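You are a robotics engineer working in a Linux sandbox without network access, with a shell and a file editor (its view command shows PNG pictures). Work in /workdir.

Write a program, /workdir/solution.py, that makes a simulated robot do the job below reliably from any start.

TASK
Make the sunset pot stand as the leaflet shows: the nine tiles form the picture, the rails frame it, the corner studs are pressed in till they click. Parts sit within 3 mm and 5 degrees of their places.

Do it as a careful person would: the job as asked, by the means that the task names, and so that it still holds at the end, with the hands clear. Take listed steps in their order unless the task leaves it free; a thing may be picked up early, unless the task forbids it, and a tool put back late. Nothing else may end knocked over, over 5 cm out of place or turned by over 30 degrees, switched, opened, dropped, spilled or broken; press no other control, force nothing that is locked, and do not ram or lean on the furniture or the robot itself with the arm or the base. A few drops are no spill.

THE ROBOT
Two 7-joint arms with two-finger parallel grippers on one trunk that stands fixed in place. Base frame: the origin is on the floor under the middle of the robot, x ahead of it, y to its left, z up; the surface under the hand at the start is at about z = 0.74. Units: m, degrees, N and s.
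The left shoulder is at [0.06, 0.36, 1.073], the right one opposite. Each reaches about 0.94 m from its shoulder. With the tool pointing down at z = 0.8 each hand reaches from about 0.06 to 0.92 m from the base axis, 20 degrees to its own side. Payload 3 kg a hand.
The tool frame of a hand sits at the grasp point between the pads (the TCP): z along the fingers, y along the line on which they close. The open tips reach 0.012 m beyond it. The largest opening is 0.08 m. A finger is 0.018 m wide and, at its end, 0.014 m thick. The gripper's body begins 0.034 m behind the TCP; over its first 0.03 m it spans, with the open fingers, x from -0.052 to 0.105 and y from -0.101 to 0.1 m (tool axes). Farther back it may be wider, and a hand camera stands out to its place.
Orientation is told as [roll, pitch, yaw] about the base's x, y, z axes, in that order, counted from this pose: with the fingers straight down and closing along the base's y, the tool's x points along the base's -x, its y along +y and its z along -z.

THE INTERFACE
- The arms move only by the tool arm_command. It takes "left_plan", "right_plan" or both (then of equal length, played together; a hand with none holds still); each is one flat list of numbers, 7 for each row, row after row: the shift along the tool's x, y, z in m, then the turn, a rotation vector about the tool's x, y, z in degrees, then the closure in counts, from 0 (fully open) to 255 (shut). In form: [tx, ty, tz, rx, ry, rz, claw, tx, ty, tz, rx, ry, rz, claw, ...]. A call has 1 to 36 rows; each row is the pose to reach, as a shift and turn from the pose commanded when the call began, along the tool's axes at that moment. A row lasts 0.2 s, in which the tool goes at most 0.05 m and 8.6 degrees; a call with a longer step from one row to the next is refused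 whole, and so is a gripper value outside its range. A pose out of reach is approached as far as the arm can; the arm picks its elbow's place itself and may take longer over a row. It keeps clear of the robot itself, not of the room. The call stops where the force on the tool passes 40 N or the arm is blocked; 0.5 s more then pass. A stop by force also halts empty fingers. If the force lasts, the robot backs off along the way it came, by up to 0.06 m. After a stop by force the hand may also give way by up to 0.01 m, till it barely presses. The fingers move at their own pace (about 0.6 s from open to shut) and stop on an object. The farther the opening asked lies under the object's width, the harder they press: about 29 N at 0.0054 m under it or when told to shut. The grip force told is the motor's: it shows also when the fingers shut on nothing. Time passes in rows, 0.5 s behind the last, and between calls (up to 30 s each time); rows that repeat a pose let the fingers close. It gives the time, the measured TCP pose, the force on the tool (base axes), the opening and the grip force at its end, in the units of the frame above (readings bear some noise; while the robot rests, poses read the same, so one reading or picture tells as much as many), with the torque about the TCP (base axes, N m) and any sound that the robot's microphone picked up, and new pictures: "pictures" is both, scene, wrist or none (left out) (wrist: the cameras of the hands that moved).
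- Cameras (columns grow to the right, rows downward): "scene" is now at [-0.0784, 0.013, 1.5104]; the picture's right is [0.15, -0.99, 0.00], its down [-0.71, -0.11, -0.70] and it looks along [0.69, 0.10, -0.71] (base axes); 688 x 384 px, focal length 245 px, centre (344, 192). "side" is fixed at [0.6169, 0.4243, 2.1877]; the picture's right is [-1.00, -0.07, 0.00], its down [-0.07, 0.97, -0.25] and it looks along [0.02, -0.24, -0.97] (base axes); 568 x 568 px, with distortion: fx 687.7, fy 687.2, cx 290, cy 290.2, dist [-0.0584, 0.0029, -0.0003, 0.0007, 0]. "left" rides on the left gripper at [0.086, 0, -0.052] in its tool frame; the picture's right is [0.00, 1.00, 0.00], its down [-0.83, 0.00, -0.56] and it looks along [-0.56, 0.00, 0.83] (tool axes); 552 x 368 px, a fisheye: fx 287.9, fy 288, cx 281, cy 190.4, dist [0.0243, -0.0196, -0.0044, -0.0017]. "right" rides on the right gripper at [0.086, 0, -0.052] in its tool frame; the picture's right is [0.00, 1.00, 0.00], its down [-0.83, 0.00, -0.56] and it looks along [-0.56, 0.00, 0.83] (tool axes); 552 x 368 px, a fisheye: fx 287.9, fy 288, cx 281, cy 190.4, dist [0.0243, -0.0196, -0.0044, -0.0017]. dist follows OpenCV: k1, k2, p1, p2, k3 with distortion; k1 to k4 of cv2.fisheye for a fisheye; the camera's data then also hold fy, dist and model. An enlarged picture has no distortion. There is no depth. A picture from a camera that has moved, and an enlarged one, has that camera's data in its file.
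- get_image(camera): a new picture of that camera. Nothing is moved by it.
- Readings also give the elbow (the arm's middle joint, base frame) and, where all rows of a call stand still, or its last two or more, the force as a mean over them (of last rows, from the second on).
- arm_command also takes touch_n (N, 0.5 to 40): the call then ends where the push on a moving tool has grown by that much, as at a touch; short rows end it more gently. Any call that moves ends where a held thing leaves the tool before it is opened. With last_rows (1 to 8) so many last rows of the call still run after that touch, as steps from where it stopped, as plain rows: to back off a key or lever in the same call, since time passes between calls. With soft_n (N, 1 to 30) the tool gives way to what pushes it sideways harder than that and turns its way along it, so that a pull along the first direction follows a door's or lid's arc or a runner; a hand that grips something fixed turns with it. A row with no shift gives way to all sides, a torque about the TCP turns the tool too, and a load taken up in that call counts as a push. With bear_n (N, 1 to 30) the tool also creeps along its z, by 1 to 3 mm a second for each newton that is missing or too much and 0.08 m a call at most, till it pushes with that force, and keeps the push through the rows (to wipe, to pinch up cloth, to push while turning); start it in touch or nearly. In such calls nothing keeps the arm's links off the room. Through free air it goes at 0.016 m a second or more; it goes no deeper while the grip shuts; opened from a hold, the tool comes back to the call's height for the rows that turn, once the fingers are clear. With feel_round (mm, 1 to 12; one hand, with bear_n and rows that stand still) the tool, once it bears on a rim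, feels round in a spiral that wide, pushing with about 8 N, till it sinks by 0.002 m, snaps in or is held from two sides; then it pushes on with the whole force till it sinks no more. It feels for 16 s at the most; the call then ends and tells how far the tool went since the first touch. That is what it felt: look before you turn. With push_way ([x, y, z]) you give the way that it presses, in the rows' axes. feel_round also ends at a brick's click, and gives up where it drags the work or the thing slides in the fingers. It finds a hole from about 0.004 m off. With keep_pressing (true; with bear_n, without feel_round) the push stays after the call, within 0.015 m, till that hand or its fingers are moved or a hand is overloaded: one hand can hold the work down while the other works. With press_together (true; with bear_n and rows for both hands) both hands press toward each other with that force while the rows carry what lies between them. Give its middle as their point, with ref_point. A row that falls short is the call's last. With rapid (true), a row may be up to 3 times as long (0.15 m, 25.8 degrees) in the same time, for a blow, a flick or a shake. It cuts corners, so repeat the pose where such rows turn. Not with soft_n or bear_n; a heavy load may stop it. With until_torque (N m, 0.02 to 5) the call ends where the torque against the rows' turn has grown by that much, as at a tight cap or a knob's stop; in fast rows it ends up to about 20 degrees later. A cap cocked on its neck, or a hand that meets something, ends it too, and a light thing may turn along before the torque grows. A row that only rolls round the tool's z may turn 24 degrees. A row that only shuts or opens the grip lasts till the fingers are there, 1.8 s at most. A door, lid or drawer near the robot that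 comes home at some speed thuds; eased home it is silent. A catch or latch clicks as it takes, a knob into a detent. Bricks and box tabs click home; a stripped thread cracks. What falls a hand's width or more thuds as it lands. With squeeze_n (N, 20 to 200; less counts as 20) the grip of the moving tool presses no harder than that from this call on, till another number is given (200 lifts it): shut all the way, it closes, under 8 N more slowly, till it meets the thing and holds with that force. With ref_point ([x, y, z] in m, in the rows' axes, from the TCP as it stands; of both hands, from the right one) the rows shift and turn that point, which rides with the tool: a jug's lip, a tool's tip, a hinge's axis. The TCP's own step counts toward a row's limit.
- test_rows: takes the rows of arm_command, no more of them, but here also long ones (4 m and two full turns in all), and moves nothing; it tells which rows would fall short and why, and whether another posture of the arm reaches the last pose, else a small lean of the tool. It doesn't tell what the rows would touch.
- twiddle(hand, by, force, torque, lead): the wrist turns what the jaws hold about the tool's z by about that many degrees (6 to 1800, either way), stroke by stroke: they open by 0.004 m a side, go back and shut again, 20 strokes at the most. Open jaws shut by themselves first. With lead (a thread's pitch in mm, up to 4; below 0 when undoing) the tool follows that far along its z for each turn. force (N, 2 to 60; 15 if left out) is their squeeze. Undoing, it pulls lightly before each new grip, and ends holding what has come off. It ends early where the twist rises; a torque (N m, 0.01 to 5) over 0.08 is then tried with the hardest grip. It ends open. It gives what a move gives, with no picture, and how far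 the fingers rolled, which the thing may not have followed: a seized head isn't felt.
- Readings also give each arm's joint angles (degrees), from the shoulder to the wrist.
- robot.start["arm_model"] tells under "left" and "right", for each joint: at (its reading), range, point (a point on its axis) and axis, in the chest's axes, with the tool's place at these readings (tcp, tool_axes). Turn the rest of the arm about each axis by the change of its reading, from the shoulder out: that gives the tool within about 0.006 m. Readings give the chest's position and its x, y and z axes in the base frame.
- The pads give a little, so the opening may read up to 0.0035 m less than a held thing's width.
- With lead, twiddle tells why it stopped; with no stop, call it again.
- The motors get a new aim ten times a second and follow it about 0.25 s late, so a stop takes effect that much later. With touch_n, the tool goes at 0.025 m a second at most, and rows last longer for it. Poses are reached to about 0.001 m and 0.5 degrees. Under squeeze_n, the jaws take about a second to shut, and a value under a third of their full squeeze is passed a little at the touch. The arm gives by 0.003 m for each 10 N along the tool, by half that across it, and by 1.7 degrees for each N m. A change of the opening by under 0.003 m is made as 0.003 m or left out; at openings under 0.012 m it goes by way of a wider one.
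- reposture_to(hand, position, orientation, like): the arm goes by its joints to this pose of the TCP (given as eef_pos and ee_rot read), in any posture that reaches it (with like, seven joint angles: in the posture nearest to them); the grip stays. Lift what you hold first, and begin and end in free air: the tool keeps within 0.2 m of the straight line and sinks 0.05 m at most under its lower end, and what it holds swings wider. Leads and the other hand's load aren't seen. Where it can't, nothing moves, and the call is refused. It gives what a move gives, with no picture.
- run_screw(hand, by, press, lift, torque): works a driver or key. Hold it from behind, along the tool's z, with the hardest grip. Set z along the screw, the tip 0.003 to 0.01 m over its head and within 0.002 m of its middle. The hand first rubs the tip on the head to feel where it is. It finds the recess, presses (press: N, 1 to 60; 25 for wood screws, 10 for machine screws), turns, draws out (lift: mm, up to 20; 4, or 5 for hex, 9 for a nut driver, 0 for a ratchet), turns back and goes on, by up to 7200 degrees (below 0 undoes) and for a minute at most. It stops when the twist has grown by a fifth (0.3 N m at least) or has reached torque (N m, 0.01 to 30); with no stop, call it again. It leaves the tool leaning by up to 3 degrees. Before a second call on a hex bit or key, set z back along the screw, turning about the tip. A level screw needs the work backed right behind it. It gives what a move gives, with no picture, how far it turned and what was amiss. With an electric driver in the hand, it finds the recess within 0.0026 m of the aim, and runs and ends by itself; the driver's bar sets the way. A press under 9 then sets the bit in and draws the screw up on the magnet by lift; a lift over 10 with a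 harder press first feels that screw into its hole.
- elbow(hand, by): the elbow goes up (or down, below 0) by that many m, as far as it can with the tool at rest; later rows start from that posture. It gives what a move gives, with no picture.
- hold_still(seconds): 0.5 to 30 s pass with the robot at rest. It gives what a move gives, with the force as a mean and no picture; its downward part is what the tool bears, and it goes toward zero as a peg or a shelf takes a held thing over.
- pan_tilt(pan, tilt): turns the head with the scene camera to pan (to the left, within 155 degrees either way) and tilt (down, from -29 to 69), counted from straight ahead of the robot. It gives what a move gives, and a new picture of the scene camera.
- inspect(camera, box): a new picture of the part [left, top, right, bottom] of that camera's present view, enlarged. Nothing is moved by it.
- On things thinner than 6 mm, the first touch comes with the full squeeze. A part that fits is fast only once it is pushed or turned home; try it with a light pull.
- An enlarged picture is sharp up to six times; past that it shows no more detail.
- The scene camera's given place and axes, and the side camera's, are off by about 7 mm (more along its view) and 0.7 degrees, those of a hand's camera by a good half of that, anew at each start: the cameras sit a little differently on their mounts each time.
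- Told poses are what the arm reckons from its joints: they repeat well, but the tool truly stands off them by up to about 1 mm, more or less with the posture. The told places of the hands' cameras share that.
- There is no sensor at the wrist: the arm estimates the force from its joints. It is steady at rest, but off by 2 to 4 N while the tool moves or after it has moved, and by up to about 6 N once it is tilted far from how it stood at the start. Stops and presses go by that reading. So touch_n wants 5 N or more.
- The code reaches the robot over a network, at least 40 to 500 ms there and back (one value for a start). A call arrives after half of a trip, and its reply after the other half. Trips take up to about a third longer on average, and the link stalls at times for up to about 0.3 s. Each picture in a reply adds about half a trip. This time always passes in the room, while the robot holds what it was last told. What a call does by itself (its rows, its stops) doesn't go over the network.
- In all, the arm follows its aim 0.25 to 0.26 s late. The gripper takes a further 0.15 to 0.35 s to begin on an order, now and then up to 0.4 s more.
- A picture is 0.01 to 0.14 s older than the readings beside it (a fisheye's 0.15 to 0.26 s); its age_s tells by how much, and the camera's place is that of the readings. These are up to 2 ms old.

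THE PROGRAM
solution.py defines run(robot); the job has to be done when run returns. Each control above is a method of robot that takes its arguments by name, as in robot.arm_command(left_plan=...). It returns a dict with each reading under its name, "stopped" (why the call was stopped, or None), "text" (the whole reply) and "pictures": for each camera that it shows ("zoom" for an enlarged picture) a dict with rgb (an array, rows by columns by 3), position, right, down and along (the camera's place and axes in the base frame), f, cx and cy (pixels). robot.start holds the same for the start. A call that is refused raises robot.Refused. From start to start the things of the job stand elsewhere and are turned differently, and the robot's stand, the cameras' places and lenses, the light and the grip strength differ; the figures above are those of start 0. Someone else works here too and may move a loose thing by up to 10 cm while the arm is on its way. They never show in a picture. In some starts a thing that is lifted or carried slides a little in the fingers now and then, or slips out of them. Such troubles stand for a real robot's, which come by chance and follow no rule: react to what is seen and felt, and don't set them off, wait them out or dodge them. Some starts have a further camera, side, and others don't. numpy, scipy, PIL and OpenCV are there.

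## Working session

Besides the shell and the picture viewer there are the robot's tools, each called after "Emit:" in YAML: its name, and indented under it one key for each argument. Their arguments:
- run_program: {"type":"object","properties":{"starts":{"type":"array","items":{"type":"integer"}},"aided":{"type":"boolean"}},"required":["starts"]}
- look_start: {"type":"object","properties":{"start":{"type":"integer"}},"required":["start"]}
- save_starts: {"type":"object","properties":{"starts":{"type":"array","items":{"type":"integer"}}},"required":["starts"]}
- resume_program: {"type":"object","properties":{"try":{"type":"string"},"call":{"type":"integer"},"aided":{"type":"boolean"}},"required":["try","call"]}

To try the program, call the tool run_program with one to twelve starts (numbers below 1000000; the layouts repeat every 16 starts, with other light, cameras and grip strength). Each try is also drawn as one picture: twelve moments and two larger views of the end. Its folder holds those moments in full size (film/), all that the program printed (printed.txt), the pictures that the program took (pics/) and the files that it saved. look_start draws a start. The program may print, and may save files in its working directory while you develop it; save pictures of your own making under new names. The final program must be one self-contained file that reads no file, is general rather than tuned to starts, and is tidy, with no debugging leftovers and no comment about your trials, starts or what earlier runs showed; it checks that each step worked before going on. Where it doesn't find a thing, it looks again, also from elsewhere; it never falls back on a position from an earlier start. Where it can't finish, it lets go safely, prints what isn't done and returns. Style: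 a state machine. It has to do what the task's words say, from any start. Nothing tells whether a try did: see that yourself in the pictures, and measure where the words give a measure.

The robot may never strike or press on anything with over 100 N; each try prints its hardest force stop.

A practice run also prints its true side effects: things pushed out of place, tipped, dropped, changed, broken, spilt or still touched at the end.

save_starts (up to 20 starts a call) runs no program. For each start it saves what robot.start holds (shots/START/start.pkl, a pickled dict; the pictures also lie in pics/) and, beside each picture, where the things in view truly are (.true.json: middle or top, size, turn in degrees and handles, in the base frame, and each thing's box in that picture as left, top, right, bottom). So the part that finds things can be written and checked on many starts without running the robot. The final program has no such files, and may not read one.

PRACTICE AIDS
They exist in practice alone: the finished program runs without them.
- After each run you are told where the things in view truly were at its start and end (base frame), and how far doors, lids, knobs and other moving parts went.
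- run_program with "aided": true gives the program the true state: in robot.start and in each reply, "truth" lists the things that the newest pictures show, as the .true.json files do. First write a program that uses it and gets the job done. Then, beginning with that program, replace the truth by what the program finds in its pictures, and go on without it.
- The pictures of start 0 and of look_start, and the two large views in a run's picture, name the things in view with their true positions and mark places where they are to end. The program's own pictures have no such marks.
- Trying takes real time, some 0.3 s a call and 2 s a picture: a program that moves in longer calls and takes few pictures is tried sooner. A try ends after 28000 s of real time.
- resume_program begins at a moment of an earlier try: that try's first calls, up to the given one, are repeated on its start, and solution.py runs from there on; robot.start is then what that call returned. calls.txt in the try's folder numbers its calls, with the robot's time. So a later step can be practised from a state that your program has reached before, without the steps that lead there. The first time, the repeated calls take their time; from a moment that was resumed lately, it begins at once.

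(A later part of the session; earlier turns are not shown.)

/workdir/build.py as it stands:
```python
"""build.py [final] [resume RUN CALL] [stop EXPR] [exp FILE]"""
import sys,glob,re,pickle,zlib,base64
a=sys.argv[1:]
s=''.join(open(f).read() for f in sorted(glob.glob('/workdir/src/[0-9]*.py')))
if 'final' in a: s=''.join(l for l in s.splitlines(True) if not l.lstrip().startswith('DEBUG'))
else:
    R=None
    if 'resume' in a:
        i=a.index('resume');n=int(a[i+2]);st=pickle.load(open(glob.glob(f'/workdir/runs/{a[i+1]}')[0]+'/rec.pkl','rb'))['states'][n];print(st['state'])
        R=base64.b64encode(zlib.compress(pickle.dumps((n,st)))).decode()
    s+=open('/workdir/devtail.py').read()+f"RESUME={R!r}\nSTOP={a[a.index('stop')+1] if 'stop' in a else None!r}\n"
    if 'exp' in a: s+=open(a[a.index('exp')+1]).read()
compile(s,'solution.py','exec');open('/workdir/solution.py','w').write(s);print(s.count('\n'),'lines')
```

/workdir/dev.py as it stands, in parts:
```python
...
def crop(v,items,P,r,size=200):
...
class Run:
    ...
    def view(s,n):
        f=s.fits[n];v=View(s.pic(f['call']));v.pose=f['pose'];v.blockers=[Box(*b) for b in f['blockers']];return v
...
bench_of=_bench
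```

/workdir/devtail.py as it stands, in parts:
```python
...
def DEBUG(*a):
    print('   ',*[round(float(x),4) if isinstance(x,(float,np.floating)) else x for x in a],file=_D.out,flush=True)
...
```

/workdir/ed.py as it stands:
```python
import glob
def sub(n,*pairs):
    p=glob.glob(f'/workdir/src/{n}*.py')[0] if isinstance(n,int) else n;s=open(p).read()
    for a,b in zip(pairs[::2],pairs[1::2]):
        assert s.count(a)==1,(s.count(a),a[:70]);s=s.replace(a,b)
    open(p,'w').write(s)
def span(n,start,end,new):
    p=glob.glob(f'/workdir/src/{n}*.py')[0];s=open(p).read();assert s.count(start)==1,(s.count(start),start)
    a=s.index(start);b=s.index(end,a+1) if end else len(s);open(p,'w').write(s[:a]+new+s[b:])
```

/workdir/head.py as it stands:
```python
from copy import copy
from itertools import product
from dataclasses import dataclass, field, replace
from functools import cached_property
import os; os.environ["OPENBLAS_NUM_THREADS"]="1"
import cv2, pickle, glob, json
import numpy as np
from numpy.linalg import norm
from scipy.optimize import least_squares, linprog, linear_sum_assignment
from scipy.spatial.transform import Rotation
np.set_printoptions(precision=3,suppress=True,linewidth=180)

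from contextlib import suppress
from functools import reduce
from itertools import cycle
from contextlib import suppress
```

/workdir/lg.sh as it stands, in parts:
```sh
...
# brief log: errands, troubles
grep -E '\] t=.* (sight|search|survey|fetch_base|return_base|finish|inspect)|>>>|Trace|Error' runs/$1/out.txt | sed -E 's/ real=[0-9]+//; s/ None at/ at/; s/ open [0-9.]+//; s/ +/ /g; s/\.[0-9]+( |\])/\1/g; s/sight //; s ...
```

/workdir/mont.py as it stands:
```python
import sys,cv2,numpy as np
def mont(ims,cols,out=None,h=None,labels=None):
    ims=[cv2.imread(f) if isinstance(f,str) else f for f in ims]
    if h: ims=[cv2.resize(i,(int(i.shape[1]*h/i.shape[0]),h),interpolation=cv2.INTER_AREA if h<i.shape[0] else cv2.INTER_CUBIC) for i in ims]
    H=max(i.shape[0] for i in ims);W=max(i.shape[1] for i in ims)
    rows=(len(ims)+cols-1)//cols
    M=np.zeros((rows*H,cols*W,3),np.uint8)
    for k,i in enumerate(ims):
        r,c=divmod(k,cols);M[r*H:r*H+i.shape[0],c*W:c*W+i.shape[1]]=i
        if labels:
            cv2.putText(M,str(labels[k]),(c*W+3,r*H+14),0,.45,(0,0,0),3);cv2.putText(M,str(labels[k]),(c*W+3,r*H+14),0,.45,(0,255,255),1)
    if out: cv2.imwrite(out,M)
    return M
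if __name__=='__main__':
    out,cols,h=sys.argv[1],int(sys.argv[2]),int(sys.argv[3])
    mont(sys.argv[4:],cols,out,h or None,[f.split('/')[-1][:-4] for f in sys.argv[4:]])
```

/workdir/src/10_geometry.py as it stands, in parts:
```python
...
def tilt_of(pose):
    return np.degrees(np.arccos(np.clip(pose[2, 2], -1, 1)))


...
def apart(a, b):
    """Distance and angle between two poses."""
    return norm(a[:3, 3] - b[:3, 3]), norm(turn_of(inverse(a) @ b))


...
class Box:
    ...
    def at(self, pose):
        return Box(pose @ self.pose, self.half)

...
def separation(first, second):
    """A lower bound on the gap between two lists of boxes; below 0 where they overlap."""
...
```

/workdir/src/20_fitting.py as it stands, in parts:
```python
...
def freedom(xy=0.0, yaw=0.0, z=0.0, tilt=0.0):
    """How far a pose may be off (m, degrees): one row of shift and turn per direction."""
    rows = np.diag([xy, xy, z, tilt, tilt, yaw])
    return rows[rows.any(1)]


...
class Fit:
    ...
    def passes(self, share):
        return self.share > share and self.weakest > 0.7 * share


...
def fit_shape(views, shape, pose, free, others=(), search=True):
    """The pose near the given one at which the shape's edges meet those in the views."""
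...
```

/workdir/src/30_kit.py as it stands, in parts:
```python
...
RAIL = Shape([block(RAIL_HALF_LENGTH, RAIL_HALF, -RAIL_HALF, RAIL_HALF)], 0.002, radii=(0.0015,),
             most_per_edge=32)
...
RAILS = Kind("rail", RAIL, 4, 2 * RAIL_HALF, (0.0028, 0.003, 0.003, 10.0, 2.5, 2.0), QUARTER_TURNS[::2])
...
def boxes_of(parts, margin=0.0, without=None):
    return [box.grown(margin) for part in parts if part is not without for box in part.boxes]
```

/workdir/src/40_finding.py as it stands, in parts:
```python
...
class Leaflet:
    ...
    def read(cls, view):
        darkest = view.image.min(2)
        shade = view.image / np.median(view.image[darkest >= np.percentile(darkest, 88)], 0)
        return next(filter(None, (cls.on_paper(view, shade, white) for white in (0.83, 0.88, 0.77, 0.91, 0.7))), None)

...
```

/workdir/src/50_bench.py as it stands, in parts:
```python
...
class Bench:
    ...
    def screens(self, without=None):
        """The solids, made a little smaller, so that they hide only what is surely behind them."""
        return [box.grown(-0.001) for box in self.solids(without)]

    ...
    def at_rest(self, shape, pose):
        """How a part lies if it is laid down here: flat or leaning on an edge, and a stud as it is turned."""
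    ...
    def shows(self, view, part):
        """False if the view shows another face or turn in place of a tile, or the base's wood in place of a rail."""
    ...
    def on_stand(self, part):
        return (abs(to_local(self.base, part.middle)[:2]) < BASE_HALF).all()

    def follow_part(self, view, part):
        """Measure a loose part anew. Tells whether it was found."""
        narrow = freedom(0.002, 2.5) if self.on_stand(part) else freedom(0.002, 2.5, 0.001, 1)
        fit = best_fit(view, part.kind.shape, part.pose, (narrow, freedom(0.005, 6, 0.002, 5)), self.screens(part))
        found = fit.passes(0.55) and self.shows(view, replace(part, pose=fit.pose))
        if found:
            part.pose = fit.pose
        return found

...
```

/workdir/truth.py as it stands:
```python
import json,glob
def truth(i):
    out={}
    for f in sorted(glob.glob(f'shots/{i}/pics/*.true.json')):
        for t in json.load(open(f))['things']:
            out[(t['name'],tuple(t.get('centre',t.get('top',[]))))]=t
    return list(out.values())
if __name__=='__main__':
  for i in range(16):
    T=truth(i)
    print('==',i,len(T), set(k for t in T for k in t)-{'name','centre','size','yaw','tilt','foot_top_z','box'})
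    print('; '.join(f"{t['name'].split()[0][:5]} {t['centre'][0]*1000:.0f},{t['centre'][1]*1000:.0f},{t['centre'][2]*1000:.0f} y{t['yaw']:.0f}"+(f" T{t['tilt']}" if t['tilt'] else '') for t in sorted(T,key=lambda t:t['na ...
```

```bash
cd /workdir && for s in 219 251; do sed -n '/drag right rail/,/the far rail$/p' runs/028_start$s/out.txt | grep -E " part #" | head -11 | sed -E 's/ +/ /g' ; done; cat > a.py <<'E'
from dev import *
import re,sys
ims=[]
for s in (219,251):
    r=Run(f'028_start{s}');t=open(r.D+'/out.txt').read();t=t[t.index('drag right rail'):]
    for n in [int(x) for x in re.findall(r' part #(\d+)',t)][:6]:
        f=r.fits[n];v=r.view(n);ims.append(crop(v,[(RAIL,f['fit'])],f['fit'][:3,3],.095,400))
mont(ims,4,'v/m.png')
E
python3 a.py
```

```text
 part #112 d [-0.95 0.12 1. ] r [-0.68 12.03 0.29] s 0.96 w 1.00 m 0.55 n 102
 part #113 d [-0.03 0.13 0.07] r [ 0.14 0.04 -0.02] s 0.98 w 1.00 m 0.53 n 100
 part #114 d [ 1.31 -0.44 0.11] r [-0.12 -0.42 -1.78] s 0.86 w 0.89 m 0.46 n 105
 part #128 d [ 0.24 0.34 -0.22] r [ 0.02 -0.53 -0.03] s 0.79 w 0.75 m 0.45 n 130
 part #129 d [-2.74 3.75 0.08] r [-0.56 3.87 -2.78] s 0.89 w 0.90 m 0.49 n 132
 part #130 d [0.34 0.2 0.02] r [ 0.9 -3.39 -0.06] s 0.92 w 0.91 m 0.47 n 130
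 part #131 d [-0.97 1.61 0.97] r [ 0.98 -1.61 -2.13] s 0.85 w 0.86 m 0.46 n 130
 part #132 d [-1.1 0.54 -0.72] r [-3.17 2.66 0.42] s 0.97 w 0.88 m 0.52 n 132
 part #133 d [5.32 1.09 0.53] r [-0.82 -0.44 2.47] s 0.96 w 0.94 m 0.52 n 132
 part #134 d [-0.32 -0.13 0.17] r [-1.29 1.21 -0.02] s 0.93 w 0.94 m 0.52 n 132
 part #135 d [ 4.04 -1.06 0.42] r [-0.1 -0.55 0.01] s 0.95 w 0.94 m 0.53 n 100
 part #93 d [-1.1 0.09 -1.36] r [-0.3 2.9 -0.21] s 0.99 w 1.00 m 0.59 n 86
 part #94 d [-1.18 3.59 -2.7 ] r [-3.49 5.31 -0.61] s 0.98 w 1.00 m 0.56 n 89
 part #108 d [-0.92 -1.84 0.82] r [-0.28 2.86 -0.27] s 0.96 w 0.97 m 0.62 n 132
 part #109 d [-1.72 -2.21 0.98] r [-0.56 2.15 -5.85] s 0.97 w 0.97 m 0.64 n 132
 part #110 d [-0.1 -0.37 -0.03] r [-0.15 2.04 -0.03] s 0.97 w 0.99 m 0.63 n 132
 part #111 d [-3.08 1.13 0.68] r [-0.42 1.52 -3.85] s 0.98 w 0.99 m 0.65 n 132
 part #112 d [-0.5 -0.02 -0.48] r [-0.7 0.96 0.08] s 0.98 w 1.00 m 0.60 n 134
 part #113 d [-2.59 2.63 0.7 ] r [-0.41 0.79 -3.38] s 0.98 w 1.00 m 0.63 n 132
 part #114 d [-0.44 0.12 -0.19] r [-0.57 -0.51 0.1 ] s 0.98 w 1.00 m 0.65 n 132
 part #115 d [-8.3 -4.79 -0.01] r [-1.61 -1.13 -9.93] s 0.99 w 1.00 m 0.63 n 134
 part #116 d [-0.15 0.1 -0.12] r [-0.09 -0.47 0.03] s 0.98 w 1.00 m 0.67 n 132
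```

View /workdir/v/m.png

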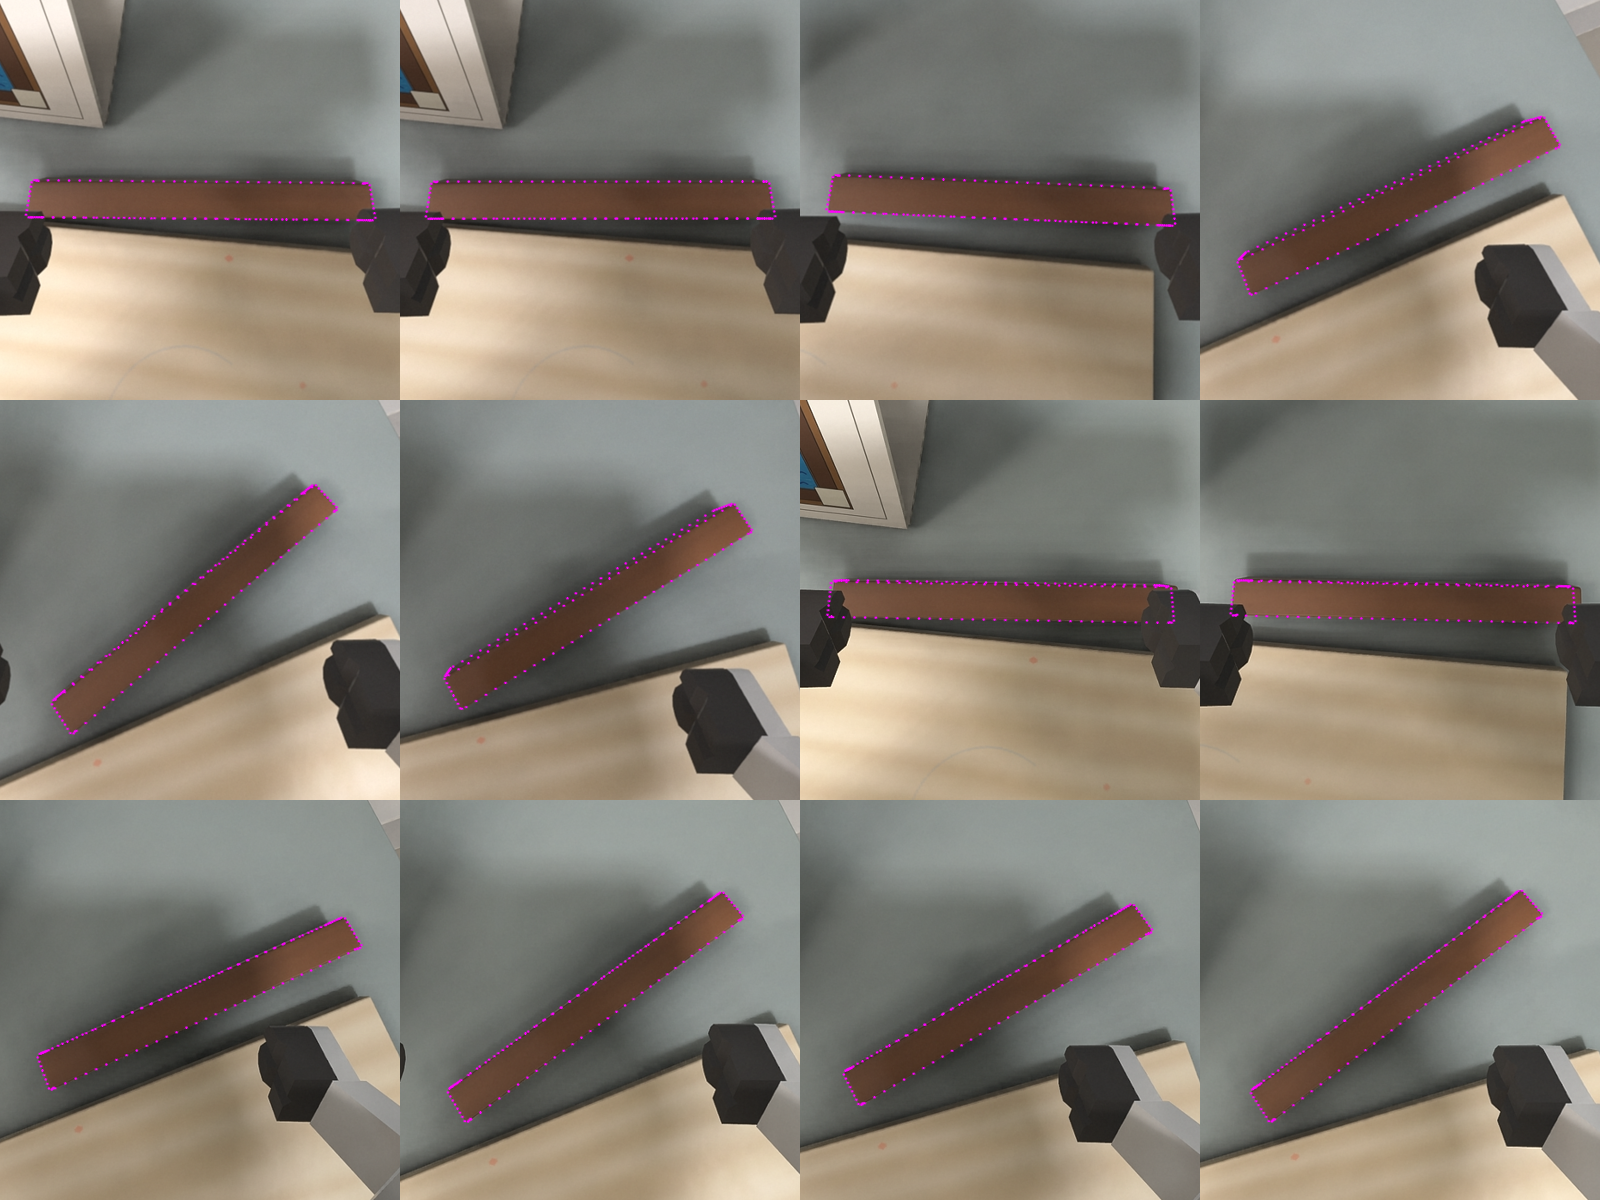

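```bash
cd /workdir && cat > a.py <<'E'
from dev import *
for D in sorted(glob.glob('runs/028*')):
    r=Run(D[5:]);ks=sorted(r.states);n0=0
    for n,f in enumerate(r.fits):
        if f['tag']!='part' or f['shape']!='RAIL': continue
        k=max(k for k in ks if k<=f['call']);b=bench_of(r.states[k]);v=r.view(n)
        part=min((p for p in b.loose if p.kind is RAILS),key=lambda p:norm(p.middle-f['fit'][:3,3]))
        rest=b.at_rest(RAIL,f['fit'])
        g=fit_shape([v],RAIL,rest,freedom(.002,1,.0005),b.screens(part));d,a=apart(g.pose,f['fit']);n0+=1
        if a>2 or g.share<.85*f['share'] or d>.0015: print(D[-3:],n,f"tilt {tilt_of(f['fit']):.0f} rest {tilt_of(rest):.0f} s {f['share']:.2f} -> {g.share:.2f}/{g.weakest:.2f} d {d*1e3:.1f} a {a:.1f} dz {(g.pose-rest)[2,3]*1e3:.1f}")
E
python3 a.py
```

```text
219 106 tilt 2 rest 0 s 0.96 -> 0.91/0.50 d 0.4 a 2.3 dz -0.1
219 112 tilt 12 rest 0 s 0.96 -> 0.79/0.74 d 1.4 a 12.0 dz 0.1
219 113 tilt 12 rest 0 s 0.98 -> 0.89/0.86 d 1.5 a 12.1 dz 0.1
219 114 tilt 12 rest 0 s 0.86 -> 0.79/0.74 d 1.3 a 11.6 dz 0.2
219 129 tilt 4 rest 0 s 0.89 -> 0.77/0.73 d 0.5 a 3.9 dz -0.0
219 131 tilt 2 rest 0 s 0.85 -> 0.92/0.92 d 0.9 a 2.4 dz -0.1
219 132 tilt 6 rest 0 s 0.97 -> 0.82/0.79 d 0.6 a 5.6 dz -0.2
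219 133 tilt 2 rest 0 s 0.96 -> 0.80/0.75 d 0.7 a 1.9 dz 0.1
219 134 tilt 3 rest 0 s 0.93 -> 0.64/0.59 d 0.8 a 3.4 dz 0.0
220 88 tilt 3 rest 0 s 0.95 -> 0.93/0.56 d 0.5 a 2.6 dz 0.1
221 90 tilt 2 rest 0 s 0.96 -> 0.93/0.69 d 0.5 a 2.3 dz 0.4
235 144 tilt 3 rest 0 s 0.89 -> 0.84/0.84 d 1.3 a 2.7 dz -0.3
235 145 tilt 7 rest 0 s 0.96 -> 0.82/0.79 d 4.8 a 6.9 dz 0.1
235 159 tilt 3 rest 0 s 0.92 -> 0.77/0.73 d 0.3 a 2.8 dz 0.4
235 160 tilt 2 rest 0 s 0.75 -> 0.86/0.84 d 4.3 a 2.4 dz 0.4
235 161 tilt 2 rest 0 s 0.96 -> 0.87/0.86 d 0.3 a 2.5 dz 0.4
251 75 tilt 2 rest 0 s 1.00 -> 0.93/0.56 d 0.3 a 2.0 dz 0.5
251 87 tilt 2 rest 0 s 0.97 -> 0.92/0.50 d 0.4 a 2.1 dz 0.6
251 93 tilt 3 rest 0 s 0.99 -> 0.87/0.87 d 1.5 a 2.9 dz -0.2
251 94 tilt 6 rest 0 s 0.98 -> 0.85/0.82 d 4.3 a 6.4 dz 0.2
251 108 tilt 3 rest 0 s 0.96 -> 0.87/0.88 d 0.3 a 2.9 dz 0.7
251 109 tilt 2 rest 0 s 0.97 -> 0.89/0.88 d 0.3 a 2.2 dz 0.8
251 110 tilt 4 rest 0 s 0.97 -> 0.88/0.89 d 0.6 a 4.3 dz 0.4
251 111 tilt 4 rest 0 s 0.98 -> 0.77/0.73 d 0.7 a 3.8 dz 0.7
251 112 tilt 5 rest 0 s 0.98 -> 0.92/0.91 d 0.6 a 4.9 dz 0.5
251 113 tilt 5 rest 0 s 0.98 -> 0.80/0.77 d 1.0 a 4.6 dz 0.5
251 114 tilt 4 rest 0 s 0.98 -> 0.90/0.89 d 0.7 a 4.3 dz 0.7
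251 115 tilt 4 rest 0 s 0.99 -> 0.81/0.78 d 0.5 a 4.0 dz 0.4
251 116 tilt 4 rest 0 s 0.98 -> 0.86/0.85 d 0.3 a 3.7 dz 0.5
251 117 tilt 7 rest 4 s 0.58 -> 0.30/0.00 d 6.0 a 4.0 dz -0.0
251 122 tilt 3 rest 0 s 0.96 -> 0.98/0.88 d 0.6 a 3.3 dz 0.6
267 95 tilt 9 rest 0 s 0.60 -> 0.38/0.00 d 1.5 a 9.1 dz -0.1
267 98 tilt 4 rest 0 s 0.98 -> 0.95/0.97 d 0.3 a 3.8 dz 0.5
267 101 tilt 3 rest 0 s 0.95 -> 0.96/0.97 d 0.9 a 2.9 dz 0.6
267 102 tilt 4 rest 0 s 0.94 -> 0.91/0.91 d 1.0 a 4.3 dz 0.5
283 116 tilt 3 rest 0 s 0.98 -> 0.95/0.97 d 0.3 a 2.9 dz 0.5
283 118 tilt 3 rest 0 s 0.96 -> 0.89/0.91 d 0.3 a 3.3 dz 0.5
283 121 tilt 3 rest 0 s 0.90 -> 0.93/0.91 d 0.7 a 2.6 dz 0.5
283 122 tilt 3 rest 0 s 0.91 -> 0.84/0.88 d 0.9 a 3.4 dz 0.5
283 126 tilt 3 rest 0 s 0.95 -> 0.97/0.81 d 1.1 a 2.9 dz 0.2
283 141 tilt 4 rest 5 s 0.90 -> 0.97/0.95 d 3.9 a 1.4 dz 0.2
```

```bash
cd /workdir && python3 - <<'E'
from ed import *
sub(50,'''        found = fit.passes(0.55) and self.shows(view, replace(part, pose=fit.pose))
''','''        if part.kind is RAILS and not self.on_stand(part):   # from above, its roll is hard to tell
            rest = self.at_rest(RAIL, fit.pose)
            if apart(rest, fit.pose)[1] > 2 and separation(RAIL.at(rest), boxes_of(self.loose, without=part)) > 0:
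                lying = fit_shape([view], RAIL, rest, freedom(0.002, 1, 0.0005), self.screens(part))
                DEBUG("lying", lying.share, lying.weakest)
                fit = lying if lying.passes(0.6) else fit
        found = fit.passes(0.55) and self.shows(view, replace(part, pose=fit.pose))
''')
E
python3 build.py stop "sum(' recover' in l for l in open('out.txt'))>14"; grep -E "^\[.* choose" runs/028_start251/out.txt | sed -n '15,22p'; grep -E "^\[.* choose" runs/028_start219/out.txt | sed -n '17,22p'
```

```text
2394 lines
[272] t=450 real=547 choose 
[297] t=494 real=604 choose 
[325] t=537 real=657 choose 
[353] t=576 real=704 choose 
[362] t=599 real=729 choose 
[369] t=610 real=756 choose 
[380] t=643 real=784 choose 
[390] t=656 real=799 choose 
[281] t=526 real=618 choose 
[306] t=570 real=669 choose 
[328] t=609 real=715 choose 
[355] t=657 real=766 choose 
[357] t=663 real=773 choose 
[366] t=684 real=799 choose 
```

Emit:
run_program:
  starts: [299,315,331,347,222,223,224,225]

```text
start 299: the program ran to its end; ended at 891 s after 541 calls; force stops 0; side effects: none; picture: runs/029_start299/film.png
truly, at the start (base frame, m): gull tile middle [0.744, 0.427, 0.745], turned 0.0 degrees; cloud tile middle [0.612, 0.207, 0.755], turned 129.0 degrees; flock tile middle [0.603, -0.048, 0.755], turned -160.0 degrees; shore tile middle [0.59, 0.331, 0.755], turned 10.0 degrees; sail tile middle [0.859, 0.142, 0.755], turned 15.0 degrees; sun tile middle [0.748, 0.115, 0.755], turned -2.0 degrees; bow tile middle [0.75, 0.275, 0.755], turned 103.0 degrees; stern tile middle [0.622, 0.063, 0.755], turned 51.0 degrees; wave tile middle [0.859, 0.233, 0.755], turned 2.0 degrees; frame rail middle [0.928, -0.287, 0.748], turned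 -86.0 degrees; frame rail middle [0.795, -0.262, 0.758], turned 0.0 degrees; frame rail middle [0.795, -0.314, 0.758], turned 0.0 degrees; frame rail middle [0.756, -0.366, 0.758], turned 0.0 degrees; corner stud middle [0.581, -0.169, 0.763], turned -122.0 degrees; corner stud middle [0.598, -0.34, 0.763], turned -172.0 degrees; corner stud middle [0.582, -0.397, 0.763], turned 128.0 degrees
truly, at the end (base frame, m): gull tile middle [0.843, 0.003, 0.769], turned -89.0 degrees; cloud tile middle [0.843, -0.05, 0.769], turned -90.0 degrees; flock tile middle [0.843, -0.103, 0.769], turned -90.0 degrees; shore tile middle [0.791, 0.003, 0.769], turned -90.0 degrees; sail tile middle [0.791, -0.05, 0.769], turned -90.0 degrees; sun tile middle [0.791, -0.103, 0.769], turned -90.0 degrees; bow tile middle [0.737, 0.002, 0.769], turned -90.0 degrees; stern tile middle [0.738, -0.05, 0.769], turned -90.0 degrees; wave tile middle [0.738, -0.102, 0.769], turned -90.0 degrees; frame rail middle [0.879, -0.05, 0.768], turned -90.0 degrees; frame rail middle [0.79, -0.138, 0.768], turned 0.0 degrees; frame rail middle [0.79, 0.038, 0.768], turned 0.0 degrees; frame rail middle [0.703, -0.051, 0.768], turned -90.0 degrees; corner stud middle [0.703, 0.038, 0.773], turned -90.0 degrees; corner stud middle [0.704, -0.138, 0.773], turned 180.0 degrees; corner stud middle [0.879, 0.038, 0.773], turned 180.0 degrees
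In the step fit_in: the rail left the fingers.
The pot stand is built.

start 315: the program ran to its end; ended at 965 s after 519 calls; force stops 0; side effects: none; picture: runs/029_start315/film.png
truly, at the start (base frame, m): gull tile middle [0.744, 0.427, 0.745], turned 0.0 degrees; cloud tile middle [0.612, 0.207, 0.755], turned 129.0 degrees; flock tile middle [0.603, -0.048, 0.755], turned -160.0 degrees; shore tile middle [0.59, 0.331, 0.755], turned 10.0 degrees; sail tile middle [0.859, 0.142, 0.755], turned 15.0 degrees; sun tile middle [0.748, 0.115, 0.755], turned -2.0 degrees; bow tile middle [0.75, 0.275, 0.755], turned 103.0 degrees; stern tile middle [0.622, 0.063, 0.755], turned 51.0 degrees; wave tile middle [0.859, 0.233, 0.755], turned 2.0 degrees; frame rail middle [0.928, -0.287, 0.748], turned -86.0 degrees; frame rail middle [0.795, -0.262, 0.758], turned 0.0 degrees; frame rail middle [0.795, -0.314, 0.758], turned 0.0 degrees; frame rail middle [0.756, -0.366, 0.758], turned 0.0 degrees; corner stud middle [0.581, -0.169, 0.763], turned -122.0 degrees; corner stud middle [0.598, -0.34, 0.763], turned -172.0 degrees; corner stud middle [0.582, -0.397, 0.763], turned 128.0 degrees
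truly, at the end (base frame, m): gull tile middle [0.843, 0.004, 0.769], turned -90.0 degrees; cloud tile middle [0.843, -0.049, 0.769], turned -90.0 degrees; flock tile middle [0.842, -0.102, 0.769], turned -91.0 degrees; shore tile middle [0.79, 0.003, 0.769], turned -90.0 degrees; sail tile middle [0.791, -0.049, 0.769], turned -90.0 degrees; sun tile middle [0.79, -0.101, 0.769], turned -91.0 degrees; bow tile middle [0.738, 0.003, 0.769], turned -90.0 degrees; stern tile middle [0.738, -0.049, 0.769], turned -90.0 degrees; wave tile middle [0.737, -0.101, 0.769], turned -91.0 degrees; frame rail middle [0.878, -0.049, 0.768], turned -90.0 degrees; frame rail middle [0.79, -0.137, 0.768], turned 0.0 degrees; frame rail middle [0.702, -0.049, 0.768], turned 90.0 degrees; frame rail middle [0.79, 0.039, 0.768], turned 0.0 degrees; corner stud middle [0.879, 0.039, 0.773], turned -90.0 degrees; corner stud middle [0.702, -0.137, 0.773], turned 180.0 degrees; corner stud middle [0.703, 0.039, 0.773], turned 180.0 degrees
The pot stand is built.

start 331: the program ran to its end; ended at 932 s after 547 calls; force stops 0; side effects: none; picture: runs/029_start331/film.png
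truly, at the start (base frame, m): gull tile middle [0.744, 0.427, 0.745], turned 0.0 degrees; cloud tile middle [0.612, 0.207, 0.755], turned 129.0 degrees; flock tile middle [0.603, -0.048, 0.755], turned -160.0 degrees; shore tile middle [0.59, 0.331, 0.755], turned 10.0 degrees; sail tile middle [0.859, 0.142, 0.755], turned 15.0 degrees; sun tile middle [0.748, 0.115, 0.755], turned -2.0 degrees; bow tile middle [0.75, 0.275, 0.755], turned 103.0 degrees; stern tile middle [0.622, 0.063, 0.755], turned 51.0 degrees; wave tile middle [0.859, 0.233, 0.755], turned 2.0 degrees; frame rail middle [0.928, -0.287, 0.748], turned -86.0 degrees; frame rail middle [0.795, -0.262, 0.758], turned 0.0 degrees; frame rail middle [0.795, -0.314, 0.758], turned 0.0 degrees; frame rail middle [0.756, -0.366, 0.758], turned 0.0 degrees; corner stud middle [0.581, -0.169, 0.763], turned -122.0 degrees; corner stud middle [0.598, -0.34, 0.763], turned -172.0 degrees; corner stud middle [0.582, -0.397, 0.763], turned 128.0 degrees
truly, at the end (base frame, m): gull tile middle [0.842, 0.004, 0.769], turned -89.0 degrees; cloud tile middle [0.842, -0.049, 0.769], turned -90.0 degrees; flock tile middle [0.843, -0.103, 0.769], turned -90.0 degrees; shore tile middle [0.79, 0.004, 0.769], turned -89.0 degrees; sail tile middle [0.79, -0.049, 0.769], turned -90.0 degrees; sun tile middle [0.79, -0.102, 0.769], turned -91.0 degrees; bow tile middle [0.737, 0.003, 0.769], turned -89.0 degrees; stern tile middle [0.737, -0.05, 0.769], turned -90.0 degrees; wave tile middle [0.738, -0.103, 0.769], turned -90.0 degrees; frame rail middle [0.878, -0.05, 0.768], turned -90.0 degrees; frame rail middle [0.79, -0.137, 0.768], turned 0.0 degrees; frame rail middle [0.702, -0.05, 0.768], turned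 90.0 degrees; frame rail middle [0.789, 0.038, 0.768], turned 1.0 degrees; corner stud middle [0.702, 0.038, 0.773], turned -90.0 degrees; corner stud middle [0.703, -0.138, 0.773], turned -180.0 degrees; corner stud middle [0.878, 0.039, 0.773], turned -180.0 degrees
In the step pick: the fingers met something beside the tile.
The pot stand is built.

start 347: the program ran to its end; ended at 983 s after 535 calls; force stops 0; side effects: none; picture: runs/029_start347/film.png
truly, at the start (base frame, m): gull tile middle [0.744, 0.427, 0.745], turned 0.0 degrees; cloud tile middle [0.612, 0.207, 0.755], turned 129.0 degrees; flock tile middle [0.603, -0.048, 0.755], turned -160.0 degrees; shore tile middle [0.59, 0.331, 0.755], turned 10.0 degrees; sail tile middle [0.859, 0.142, 0.755], turned 15.0 degrees; sun tile middle [0.748, 0.115, 0.755], turned -2.0 degrees; bow tile middle [0.75, 0.275, 0.755], turned 103.0 degrees; stern tile middle [0.622, 0.063, 0.755], turned 51.0 degrees; wave tile middle [0.859, 0.233, 0.755], turned 2.0 degrees; frame rail middle [0.928, -0.287, 0.748], turned -86.0 degrees; frame rail middle [0.795, -0.262, 0.758], turned 0.0 degrees; frame rail middle [0.795, -0.314, 0.758], turned 0.0 degrees; frame rail middle [0.756, -0.366, 0.758], turned 0.0 degrees; corner stud middle [0.581, -0.169, 0.763], turned -122.0 degrees; corner stud middle [0.598, -0.34, 0.763], turned -172.0 degrees; corner stud middle [0.582, -0.397, 0.763], turned 128.0 degrees
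truly, at the end (base frame, m): gull tile middle [0.843, 0.003, 0.769], turned -89.0 degrees; cloud tile middle [0.844, -0.05, 0.769], turned -90.0 degrees; flock tile middle [0.842, -0.104, 0.769], turned -91.0 degrees; shore tile middle [0.79, 0.002, 0.769], turned -89.0 degrees; sail tile middle [0.791, -0.051, 0.769], turned -90.0 degrees; sun tile middle [0.79, -0.104, 0.769], turned -90.0 degrees; bow tile middle [0.738, 0.002, 0.769], turned -89.0 degrees; stern tile middle [0.739, -0.051, 0.769], turned -90.0 degrees; wave tile middle [0.738, -0.103, 0.769], turned -90.0 degrees; frame rail middle [0.878, -0.049, 0.768], turned -90.0 degrees; frame rail middle [0.79, -0.138, 0.768], turned 0.0 degrees; frame rail middle [0.703, -0.05, 0.768], turned 90.0 degrees; frame rail middle [0.789, 0.038, 0.768], turned 0.0 degrees; corner stud middle [0.703, 0.038, 0.773], turned -90.0 degrees; corner stud middle [0.703, -0.138, 0.773], turned -180.0 degrees; corner stud middle [0.879, 0.038, 0.773], turned 180.0 degrees
In the step fit_in: the tile left the fingers.
The pot stand is built.

start 222: the program ran to its end; ended at 850 s after 483 calls; force stops 0; side effects: none; picture: runs/029_start222/film.png
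truly, at the start (base frame, m): gull tile middle [0.644, 0.246, 0.755], turned -156.0 degrees; cloud tile middle [0.648, 0.469, 0.752], turned -35.0 degrees; flock tile middle [0.604, 0.098, 0.755], turned -159.0 degrees; shore tile middle [0.569, 0.255, 0.752], turned -92.0 degrees; sail tile middle [0.856, 0.404, 0.755], turned -101.0 degrees; sun tile middle [0.736, 0.417, 0.755], turned 107.0 degrees; bow tile middle [0.646, 0.381, 0.755], turned -35.0 degrees; stern tile middle [0.861, 0.228, 0.755], turned -155.0 degrees; wave tile middle [0.853, 0.325, 0.755], turned 17.0 degrees; frame rail middle [0.772, -0.175, 0.758], turned 178.0 degrees; frame rail middle [0.782, -0.344, 0.758], turned -25.0 degrees; frame rail middle [0.795, -0.214, 0.758], turned 0.0 degrees; frame rail middle [0.816, -0.273, 0.758], turned -3.0 degrees; corner stud middle [0.606, -0.282, 0.763], turned -106.0 degrees; corner stud middle [0.82, -0.115, 0.763], turned 145.0 degrees; corner stud middle [0.708, -0.125, 0.763], turned 75.0 degrees
truly, at the end (base frame, m): gull tile middle [0.841, 0.103, 0.769], turned -90.0 degrees; cloud tile middle [0.842, 0.05, 0.769], turned -90.0 degrees; flock tile middle [0.841, -0.003, 0.769], turned -91.0 degrees; shore tile middle [0.789, 0.103, 0.769], turned -90.0 degrees; sail tile middle [0.79, 0.05, 0.769], turned -90.0 degrees; sun tile middle [0.788, -0.003, 0.769], turned -91.0 degrees; bow tile middle [0.736, 0.102, 0.769], turned -90.0 degrees; stern tile middle [0.736, 0.05, 0.769], turned -90.0 degrees; wave tile middle [0.736, -0.002, 0.769], turned -91.0 degrees; frame rail middle [0.877, 0.05, 0.768], turned -90.0 degrees; frame rail middle [0.788, 0.138, 0.768], turned 0.0 degrees; frame rail middle [0.788, -0.038, 0.768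], turned 0.0 degrees; frame rail middle [0.701, 0.05, 0.768], turned 90.0 degrees; corner stud middle [0.701, 0.138, 0.773], turned -91.0 degrees; corner stud middle [0.877, -0.038, 0.773], turned -179.0 degrees; corner stud middle [0.701, -0.038, 0.773], turned 90.0 degrees
In the step find_again: the tile is not where it should be.
The pot stand is built.

start 223: the program ran to its end; ended at 933 s after 532 calls; force stops 0; side effects: none; picture: runs/029_start223/film.png
truly, at the start (base frame, m): gull tile middle [0.625, 0.577, 0.751], turned -31.0 degrees; cloud tile middle [0.889, 0.529, 0.755], turned -42.0 degrees; flock tile middle [0.759, 0.591, 0.745], turned 132.0 degrees; shore tile middle [0.676, 0.438, 0.755], turned 103.0 degrees; sail tile middle [0.932, 0.428, 0.751], turned 40.0 degrees; sun tile middle [0.783, 0.32, 0.755], turned 101.0 degrees; bow tile middle [0.831, 0.438, 0.755], turned 104.0 degrees; stern tile middle [0.587, 0.3, 0.755], turned -169.0 degrees; wave tile middle [0.577, 0.394, 0.754], turned -40.0 degrees; frame rail middle [0.795, -0.01, 0.758], turned 0.0 degrees; frame rail middle [0.702, -0.063, 0.758], turned -5.0 degrees; frame rail middle [0.795, -0.114, 0.758], turned 0.0 degrees; frame rail middle [0.795, -0.166, 0.758], turned 0.0 degrees; corner stud middle [0.597, 0.014, 0.763], turned 92.0 degrees; corner stud middle [0.815, -0.213, 0.763], turned 2.0 degrees; corner stud middle [0.752, -0.246, 0.763], turned -123.0 degrees
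truly, at the end (base frame, m): gull tile middle [0.842, 0.201, 0.769], turned -90.0 degrees; cloud tile middle [0.843, 0.148, 0.769], turned -90.0 degrees; flock tile middle [0.842, 0.095, 0.769], turned -91.0 degrees; shore tile middle [0.79, 0.2, 0.769], turned -90.0 degrees; sail tile middle [0.79, 0.148, 0.769], turned -90.0 degrees; sun tile middle [0.79, 0.096, 0.769], turned -90.0 degrees; bow tile middle [0.736, 0.2, 0.769], turned -90.0 degrees; stern tile middle [0.737, 0.148, 0.769], turned -90.0 degrees; wave tile middle [0.737, 0.096, 0.769], turned -90.0 degrees; frame rail middle [0.878, 0.148, 0.768], turned 90.0 degrees; frame rail middle [0.789, 0.236, 0.768], turned 0.0 degrees; frame rail middle [0.789, 0.06, 0.768], turned 0.0 degrees; frame rail middle [0.702, 0.148, 0.768], turned 90.0 degrees; corner stud middle [0.702, 0.236, 0.773], turned 90.0 degrees; corner stud middle [0.878, 0.06, 0.773], turned 0.0 degrees; corner stud middle [0.702, 0.06, 0.773], turned -89.0 degrees
The pot stand is built.

start 224: the program ran to its end; ended at 1064 s after 531 calls; force stops 0; side effects: none; picture: runs/029_start224/film.png
truly, at the start (base frame, m): gull tile middle [0.751, 0.475, 0.751], turned 60.0 degrees; cloud tile middle [0.61, 0.337, 0.755], turned 31.0 degrees; flock tile middle [0.854, 0.205, 0.755], turned -35.0 degrees; shore tile middle [0.599, 0.459, 0.753], turned 146.0 degrees; sail tile middle [0.9, 0.333, 0.755], turned -139.0 degrees; sun tile middle [0.682, 0.237, 0.755], turned 103.0 degrees; bow tile middle [0.84, 0.462, 0.752], turned -4.0 degrees; stern tile middle [0.587, 0.176, 0.755], turned 12.0 degrees; wave tile middle [0.806, 0.294, 0.755], turned -19.0 degrees; frame rail middle [0.583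, -0.104, 0.758], turned 87.0 degrees; frame rail middle [0.773, -0.135, 0.758], turned 28.0 degrees; frame rail middle [0.795, -0.214, 0.758], turned 0.0 degrees; frame rail middle [0.795, -0.266, 0.758], turned 0.0 degrees; corner stud middle [0.599, -0.319, 0.763], turned 96.0 degrees; corner stud middle [0.789, -0.392, 0.751], turned 173.0 degrees; corner stud middle [0.735, -0.347, 0.763], turned 97.0 degrees
truly, at the end (base frame, m): gull tile middle [0.84, 0.104, 0.769], turned -89.0 degrees; cloud tile middle [0.841, 0.051, 0.769], turned -90.0 degrees; flock tile middle [0.841, -0.003, 0.769], turned -90.0 degrees; shore tile middle [0.788, 0.104, 0.769], turned -89.0 degrees; sail tile middle [0.789, 0.051, 0.769], turned -90.0 degrees; sun tile middle [0.789, -0.002, 0.769], turned -91.0 degrees; bow tile middle [0.735, 0.103, 0.769], turned -90.0 degrees; stern tile middle [0.736, 0.051, 0.769], turned -90.0 degrees; wave tile middle [0.737, -0.002, 0.769], turned -90.0 degrees; frame rail middle [0.701, 0.05, 0.768], turned 90.0 degrees; frame rail middle [0.877, 0.051, 0.768], turned 90.0 degrees; frame rail middle [0.789, -0.037, 0.768], turned 0.0 degrees; frame rail middle [0.788, 0.139, 0.768], turned 0.0 degrees; corner stud middle [0.701, -0.037, 0.773], turned 92.0 degrees; corner stud middle [0.877, -0.037, 0.773], turned 180.0 degrees; corner stud middle [0.701, 0.139, 0.773], turned -180.0 degrees
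In the step pick: the fingers missed the tile.
The pot stand is built.

start 225: the program ran to its end; ended at 1078 s after 501 calls; force stops 0; side effects: none; picture: runs/029_start225/film.png
truly, at the start (base frame, m): gull tile middle [0.876, 0.521, 0.755], turned -9.0 degrees; cloud tile middle [0.776, 0.581, 0.75], turned -119.0 degrees; flock tile middle [0.84, 0.315, 0.755], turned -88.0 degrees; shore tile middle [0.782, 0.431, 0.755], turned 172.0 degrees; sail tile middle [0.639, 0.562, 0.752], turned 74.0 degrees; sun tile middle [0.664, 0.472, 0.755], turned 80.0 degrees; bow tile middle [0.694, 0.392, 0.755], turned 102.0 degrees; stern tile middle [0.626, 0.307, 0.755], turned -104.0 degrees; wave tile middle [0.906, 0.399, 0.755], turned -1.0 degrees; frame rail middle [0.61, 0.169, 0.758], turned -91.0 degrees; frame rail middle [0.795, -0.062, 0.758], turned 0.0 degrees; frame rail middle [0.795, -0.114, 0.758], turned 0.0 degrees; frame rail middle [0.795, -0.166, 0.758], turned 0.0 degrees; corner stud middle [0.552, -0.1, 0.751], turned 174.0 degrees; corner stud middle [0.601, 0.058, 0.763], turned 117.0 degrees; corner stud middle [0.6, -0.001, 0.763], turned 45.0 degrees
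truly, at the end (base frame, m): gull tile middle [0.843, 0.202, 0.769], turned -90.0 degrees; cloud tile middle [0.844, 0.149, 0.769], turned -90.0 degrees; flock tile middle [0.843, 0.096, 0.769], turned -91.0 degrees; shore tile middle [0.79, 0.202, 0.769], turned -90.0 degrees; sail tile middle [0.791, 0.149, 0.769], turned -91.0 degrees; sun tile middle [0.789, 0.097, 0.769], turned -90.0 degrees; bow tile middle [0.737, 0.202, 0.769], turned -90.0 degrees; stern tile middle [0.738, 0.15, 0.769], turned -90.0 degrees; wave tile middle [0.737, 0.097, 0.769], turned -91.0 degrees; frame rail middle [0.79, 0.238, 0.768], turned -180.0 degrees; frame rail middle [0.878, 0.149, 0.768], turned 90.0 degrees; frame rail middle [0.789, 0.062, 0.768], turned 0.0 degrees; frame rail middle [0.702, 0.151, 0.768], turned 90.0 degrees; corner stud middle [0.878, 0.062, 0.773], turned -91.0 degrees; corner stud middle [0.702, 0.238, 0.773], turned -180.0 degrees; corner stud middle [0.878, 0.238, 0.773], turned 89.0 degrees
The pot stand is built.
```

```bash
cd /workdir; python3 odd.py '029*' | sed 's/relay-/r-/g; s/FINAL.*//' | cut -c1-260; python3 build.py final; grep -c DEBUG solution.py; awk 'length>120' solution.py | wc -l; python3 -m pyflakes solution.py 2>&1 | head; grep -nE "open\(|pickle|truth\b|start [0-9]" solution.py | head
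```

```text
029_start222 snaps 4 proud 0.2 [1.1, 1.3, 1.0, 0.9] part0.06#40 load0.9#1 base0.66#121 
     32:r-stud 47:r-tile 164:FIND_AGAIN 164:"find_again: the tile is not where it should be." 325:r-rail 
029_start223 snaps 4 proud 0.1 [1.4, 1.1, 1.5, 1.3] part0.74#7 load0.8#45 base0.66#116 
     33:r-stud 48:r-stud 64:r-tile 91:drag-tile 100:r-tile 186:r-tile 370:r-rail 
029_start224 snaps 4 proud 0.1 [1.2, 1.6, 1.5, 1.6] part0.81#73 load0.86#15 base0.64#155 heck0.86#124 
     32:r-stud 47:r-rail 64:r-tile 91:r-tile 200:"pick: the fingers missed the tile." 354:r-rail 470:r-stud 
029_start225 snaps 4 proud 0.3 [1.6, 1.2, 1.6, 1.3] part0.9#108 load0.88#83 base0.7#106 
     32:r-stud 47:r-rail 218:r-tile 322:r-rail 440:r-stud 
029_start299 snaps 4 proud 0.1 [1.3, 1.6, 1.5, 1.1] part0.67#103 load0.85#133 base0.67#118 heck0.93#153 
     32:r-stud 47:r-tile 62:r-tile 263:"fit_in: the rail left the fingers." 343:drag-rail 352:swing-rail 362:swing-rail 372:FIND_AGAIN 373:r-rail 485:r-stud 
029_start315 snaps 4 proud 0.1 [1.1, 1.4, 1.2, 1.1] part0.81#3 load0.89#17 base0.71#147 
     32:r-stud 48:r-tile 66:r-tile 332:drag-rail 341:swing-rail 351:swing-rail 361:r-rail 
029_start331 snaps 4 proud 0.3 [1.1, 1.5, 1.4, 1.6] part0.6#96 load0.89#128 base0.63#111 
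     32:r-stud 47:r-tile 62:r-tile 93:"pick: the fingers met something beside the tile." 102:drag-tile 361:drag-rail 370:swing-rail 380:FIND_AGAIN 381:swing-rail 383:swing-rail 393:FIND_AGAIN 394:r-rail 
029_start347 snaps 4 proud 0.4 [1.2, 1.4, 1.1, 1.6] part0.74#98 load0.88#27 base0.69#117 heck0.87#148 
     32:r-stud 47:r-tile 62:r-tile 250:"fit_in: the tile left the fingers." 352:drag-rail 361:swing-rail 371:swing-rail 381:r-rail 
2320 lines
0
0
python3.13: No module named pyflakes
1407:        mount, truth = rigid(values[:3] / 1000, values[3:6]), level(*base[:3, 3] + values[6:9] / 1000, values[9])
1408:        return mount, truth, np.r_[values[10:], 0]
1411:        mount, truth, skew = unpack(values)
1412:        offs = [inverse(truth) @ nudged(tool, 0, skew) @ LENS @ mount @ seen for tool, seen in sightings]
1414:            anchors = 600 * (truth[2, 3] - TABLE_Z - BOARD_THICK - BASE_HEIGHT), yaw_of(LENS @ mount @ inverse(LENS))
```

```bash
cd /workdir && sed -i 's/\btruth\b/solved/g' src/65_calibration.py && python3 build.py final && grep -c truth solution.py; awk 'length>120' solution.py | wc -l; grep -nE "#" solution.py | grep -viE "# -{4}|^[0-9]+:# " | cut -c1-150 | head -40
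```

```text
2320 lines
0
0
290:    FINEST = 0.0003   # offsets count in pixels or, where those are finer, in this length
342:    share: float = 0.0     # of the visible edge samples, those that lie on an edge of the picture
343:    weakest: float = 0.0   # the same for the edges along x or along y, whichever fit worse
344:    merit: float = 0.0     # the share, weighted by the edges' contrast
345:    count: int = 0         # visible edge samples
441:STUD_LEAN = 72.0      # tilt of a stud that lies on its side
442:STUD_TOPPLE = 110.0   # tilt from which it falls onto its side rather than onto its cap
457:    width: float       # between the fingers
458:    tolerance: tuple   # shifts and turns by which such a part may be off its place
459:    alike: list        # the turns that leave it looking the same
476:    face: int = None   # for a tile, its place in the picture, row by row
872:        self.built = {}   # place -> the part there, posed in the base's frame
1097:        if part.kind is RAILS and not self.on_stand(part):   # from above, its roll is hard to tell
1169:        self.clicked = False   # during the last call
1185:        self.mount = np.eye(4)   # where the camera truly sits, from where it is told to
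1221:    ELBOW_UP = [-18, -24, 0, 155, 0, 50, -18]   # joint angles at rest
1228:        self.skew = np.zeros(3)   # how the tool truly leans, from how it is told to
1230:        self.load = None   # the part in the hand, posed in the tool's frame
1446:    tool: np.ndarray   # in the part's frame
1447:    depth: float       # of the fingertips under the part's top
1449:    square: bool       # upright and central enough to fit the part into the stand
1495:    manner: str = "carry"   # or "swing" between the jaws, or "drag" or "press" with the fingertips on its top
1496:    stroke: tuple = None    # a swing's last tool pose and opening, or the poses between which a carried rail rakes
1514:        self.failures = []   # the manner and the tool's pose of errands that went wrong
1824:    MOST_STEPS = 120   # that may pass without a further part built in
1831:        self.home = None      # where the base stood at the start
1832:        self.unsighted = []   # poses at which a hand camera could not make out a part
1842:            except Exception as trouble:   # a picture that makes no sense is trouble, too
```

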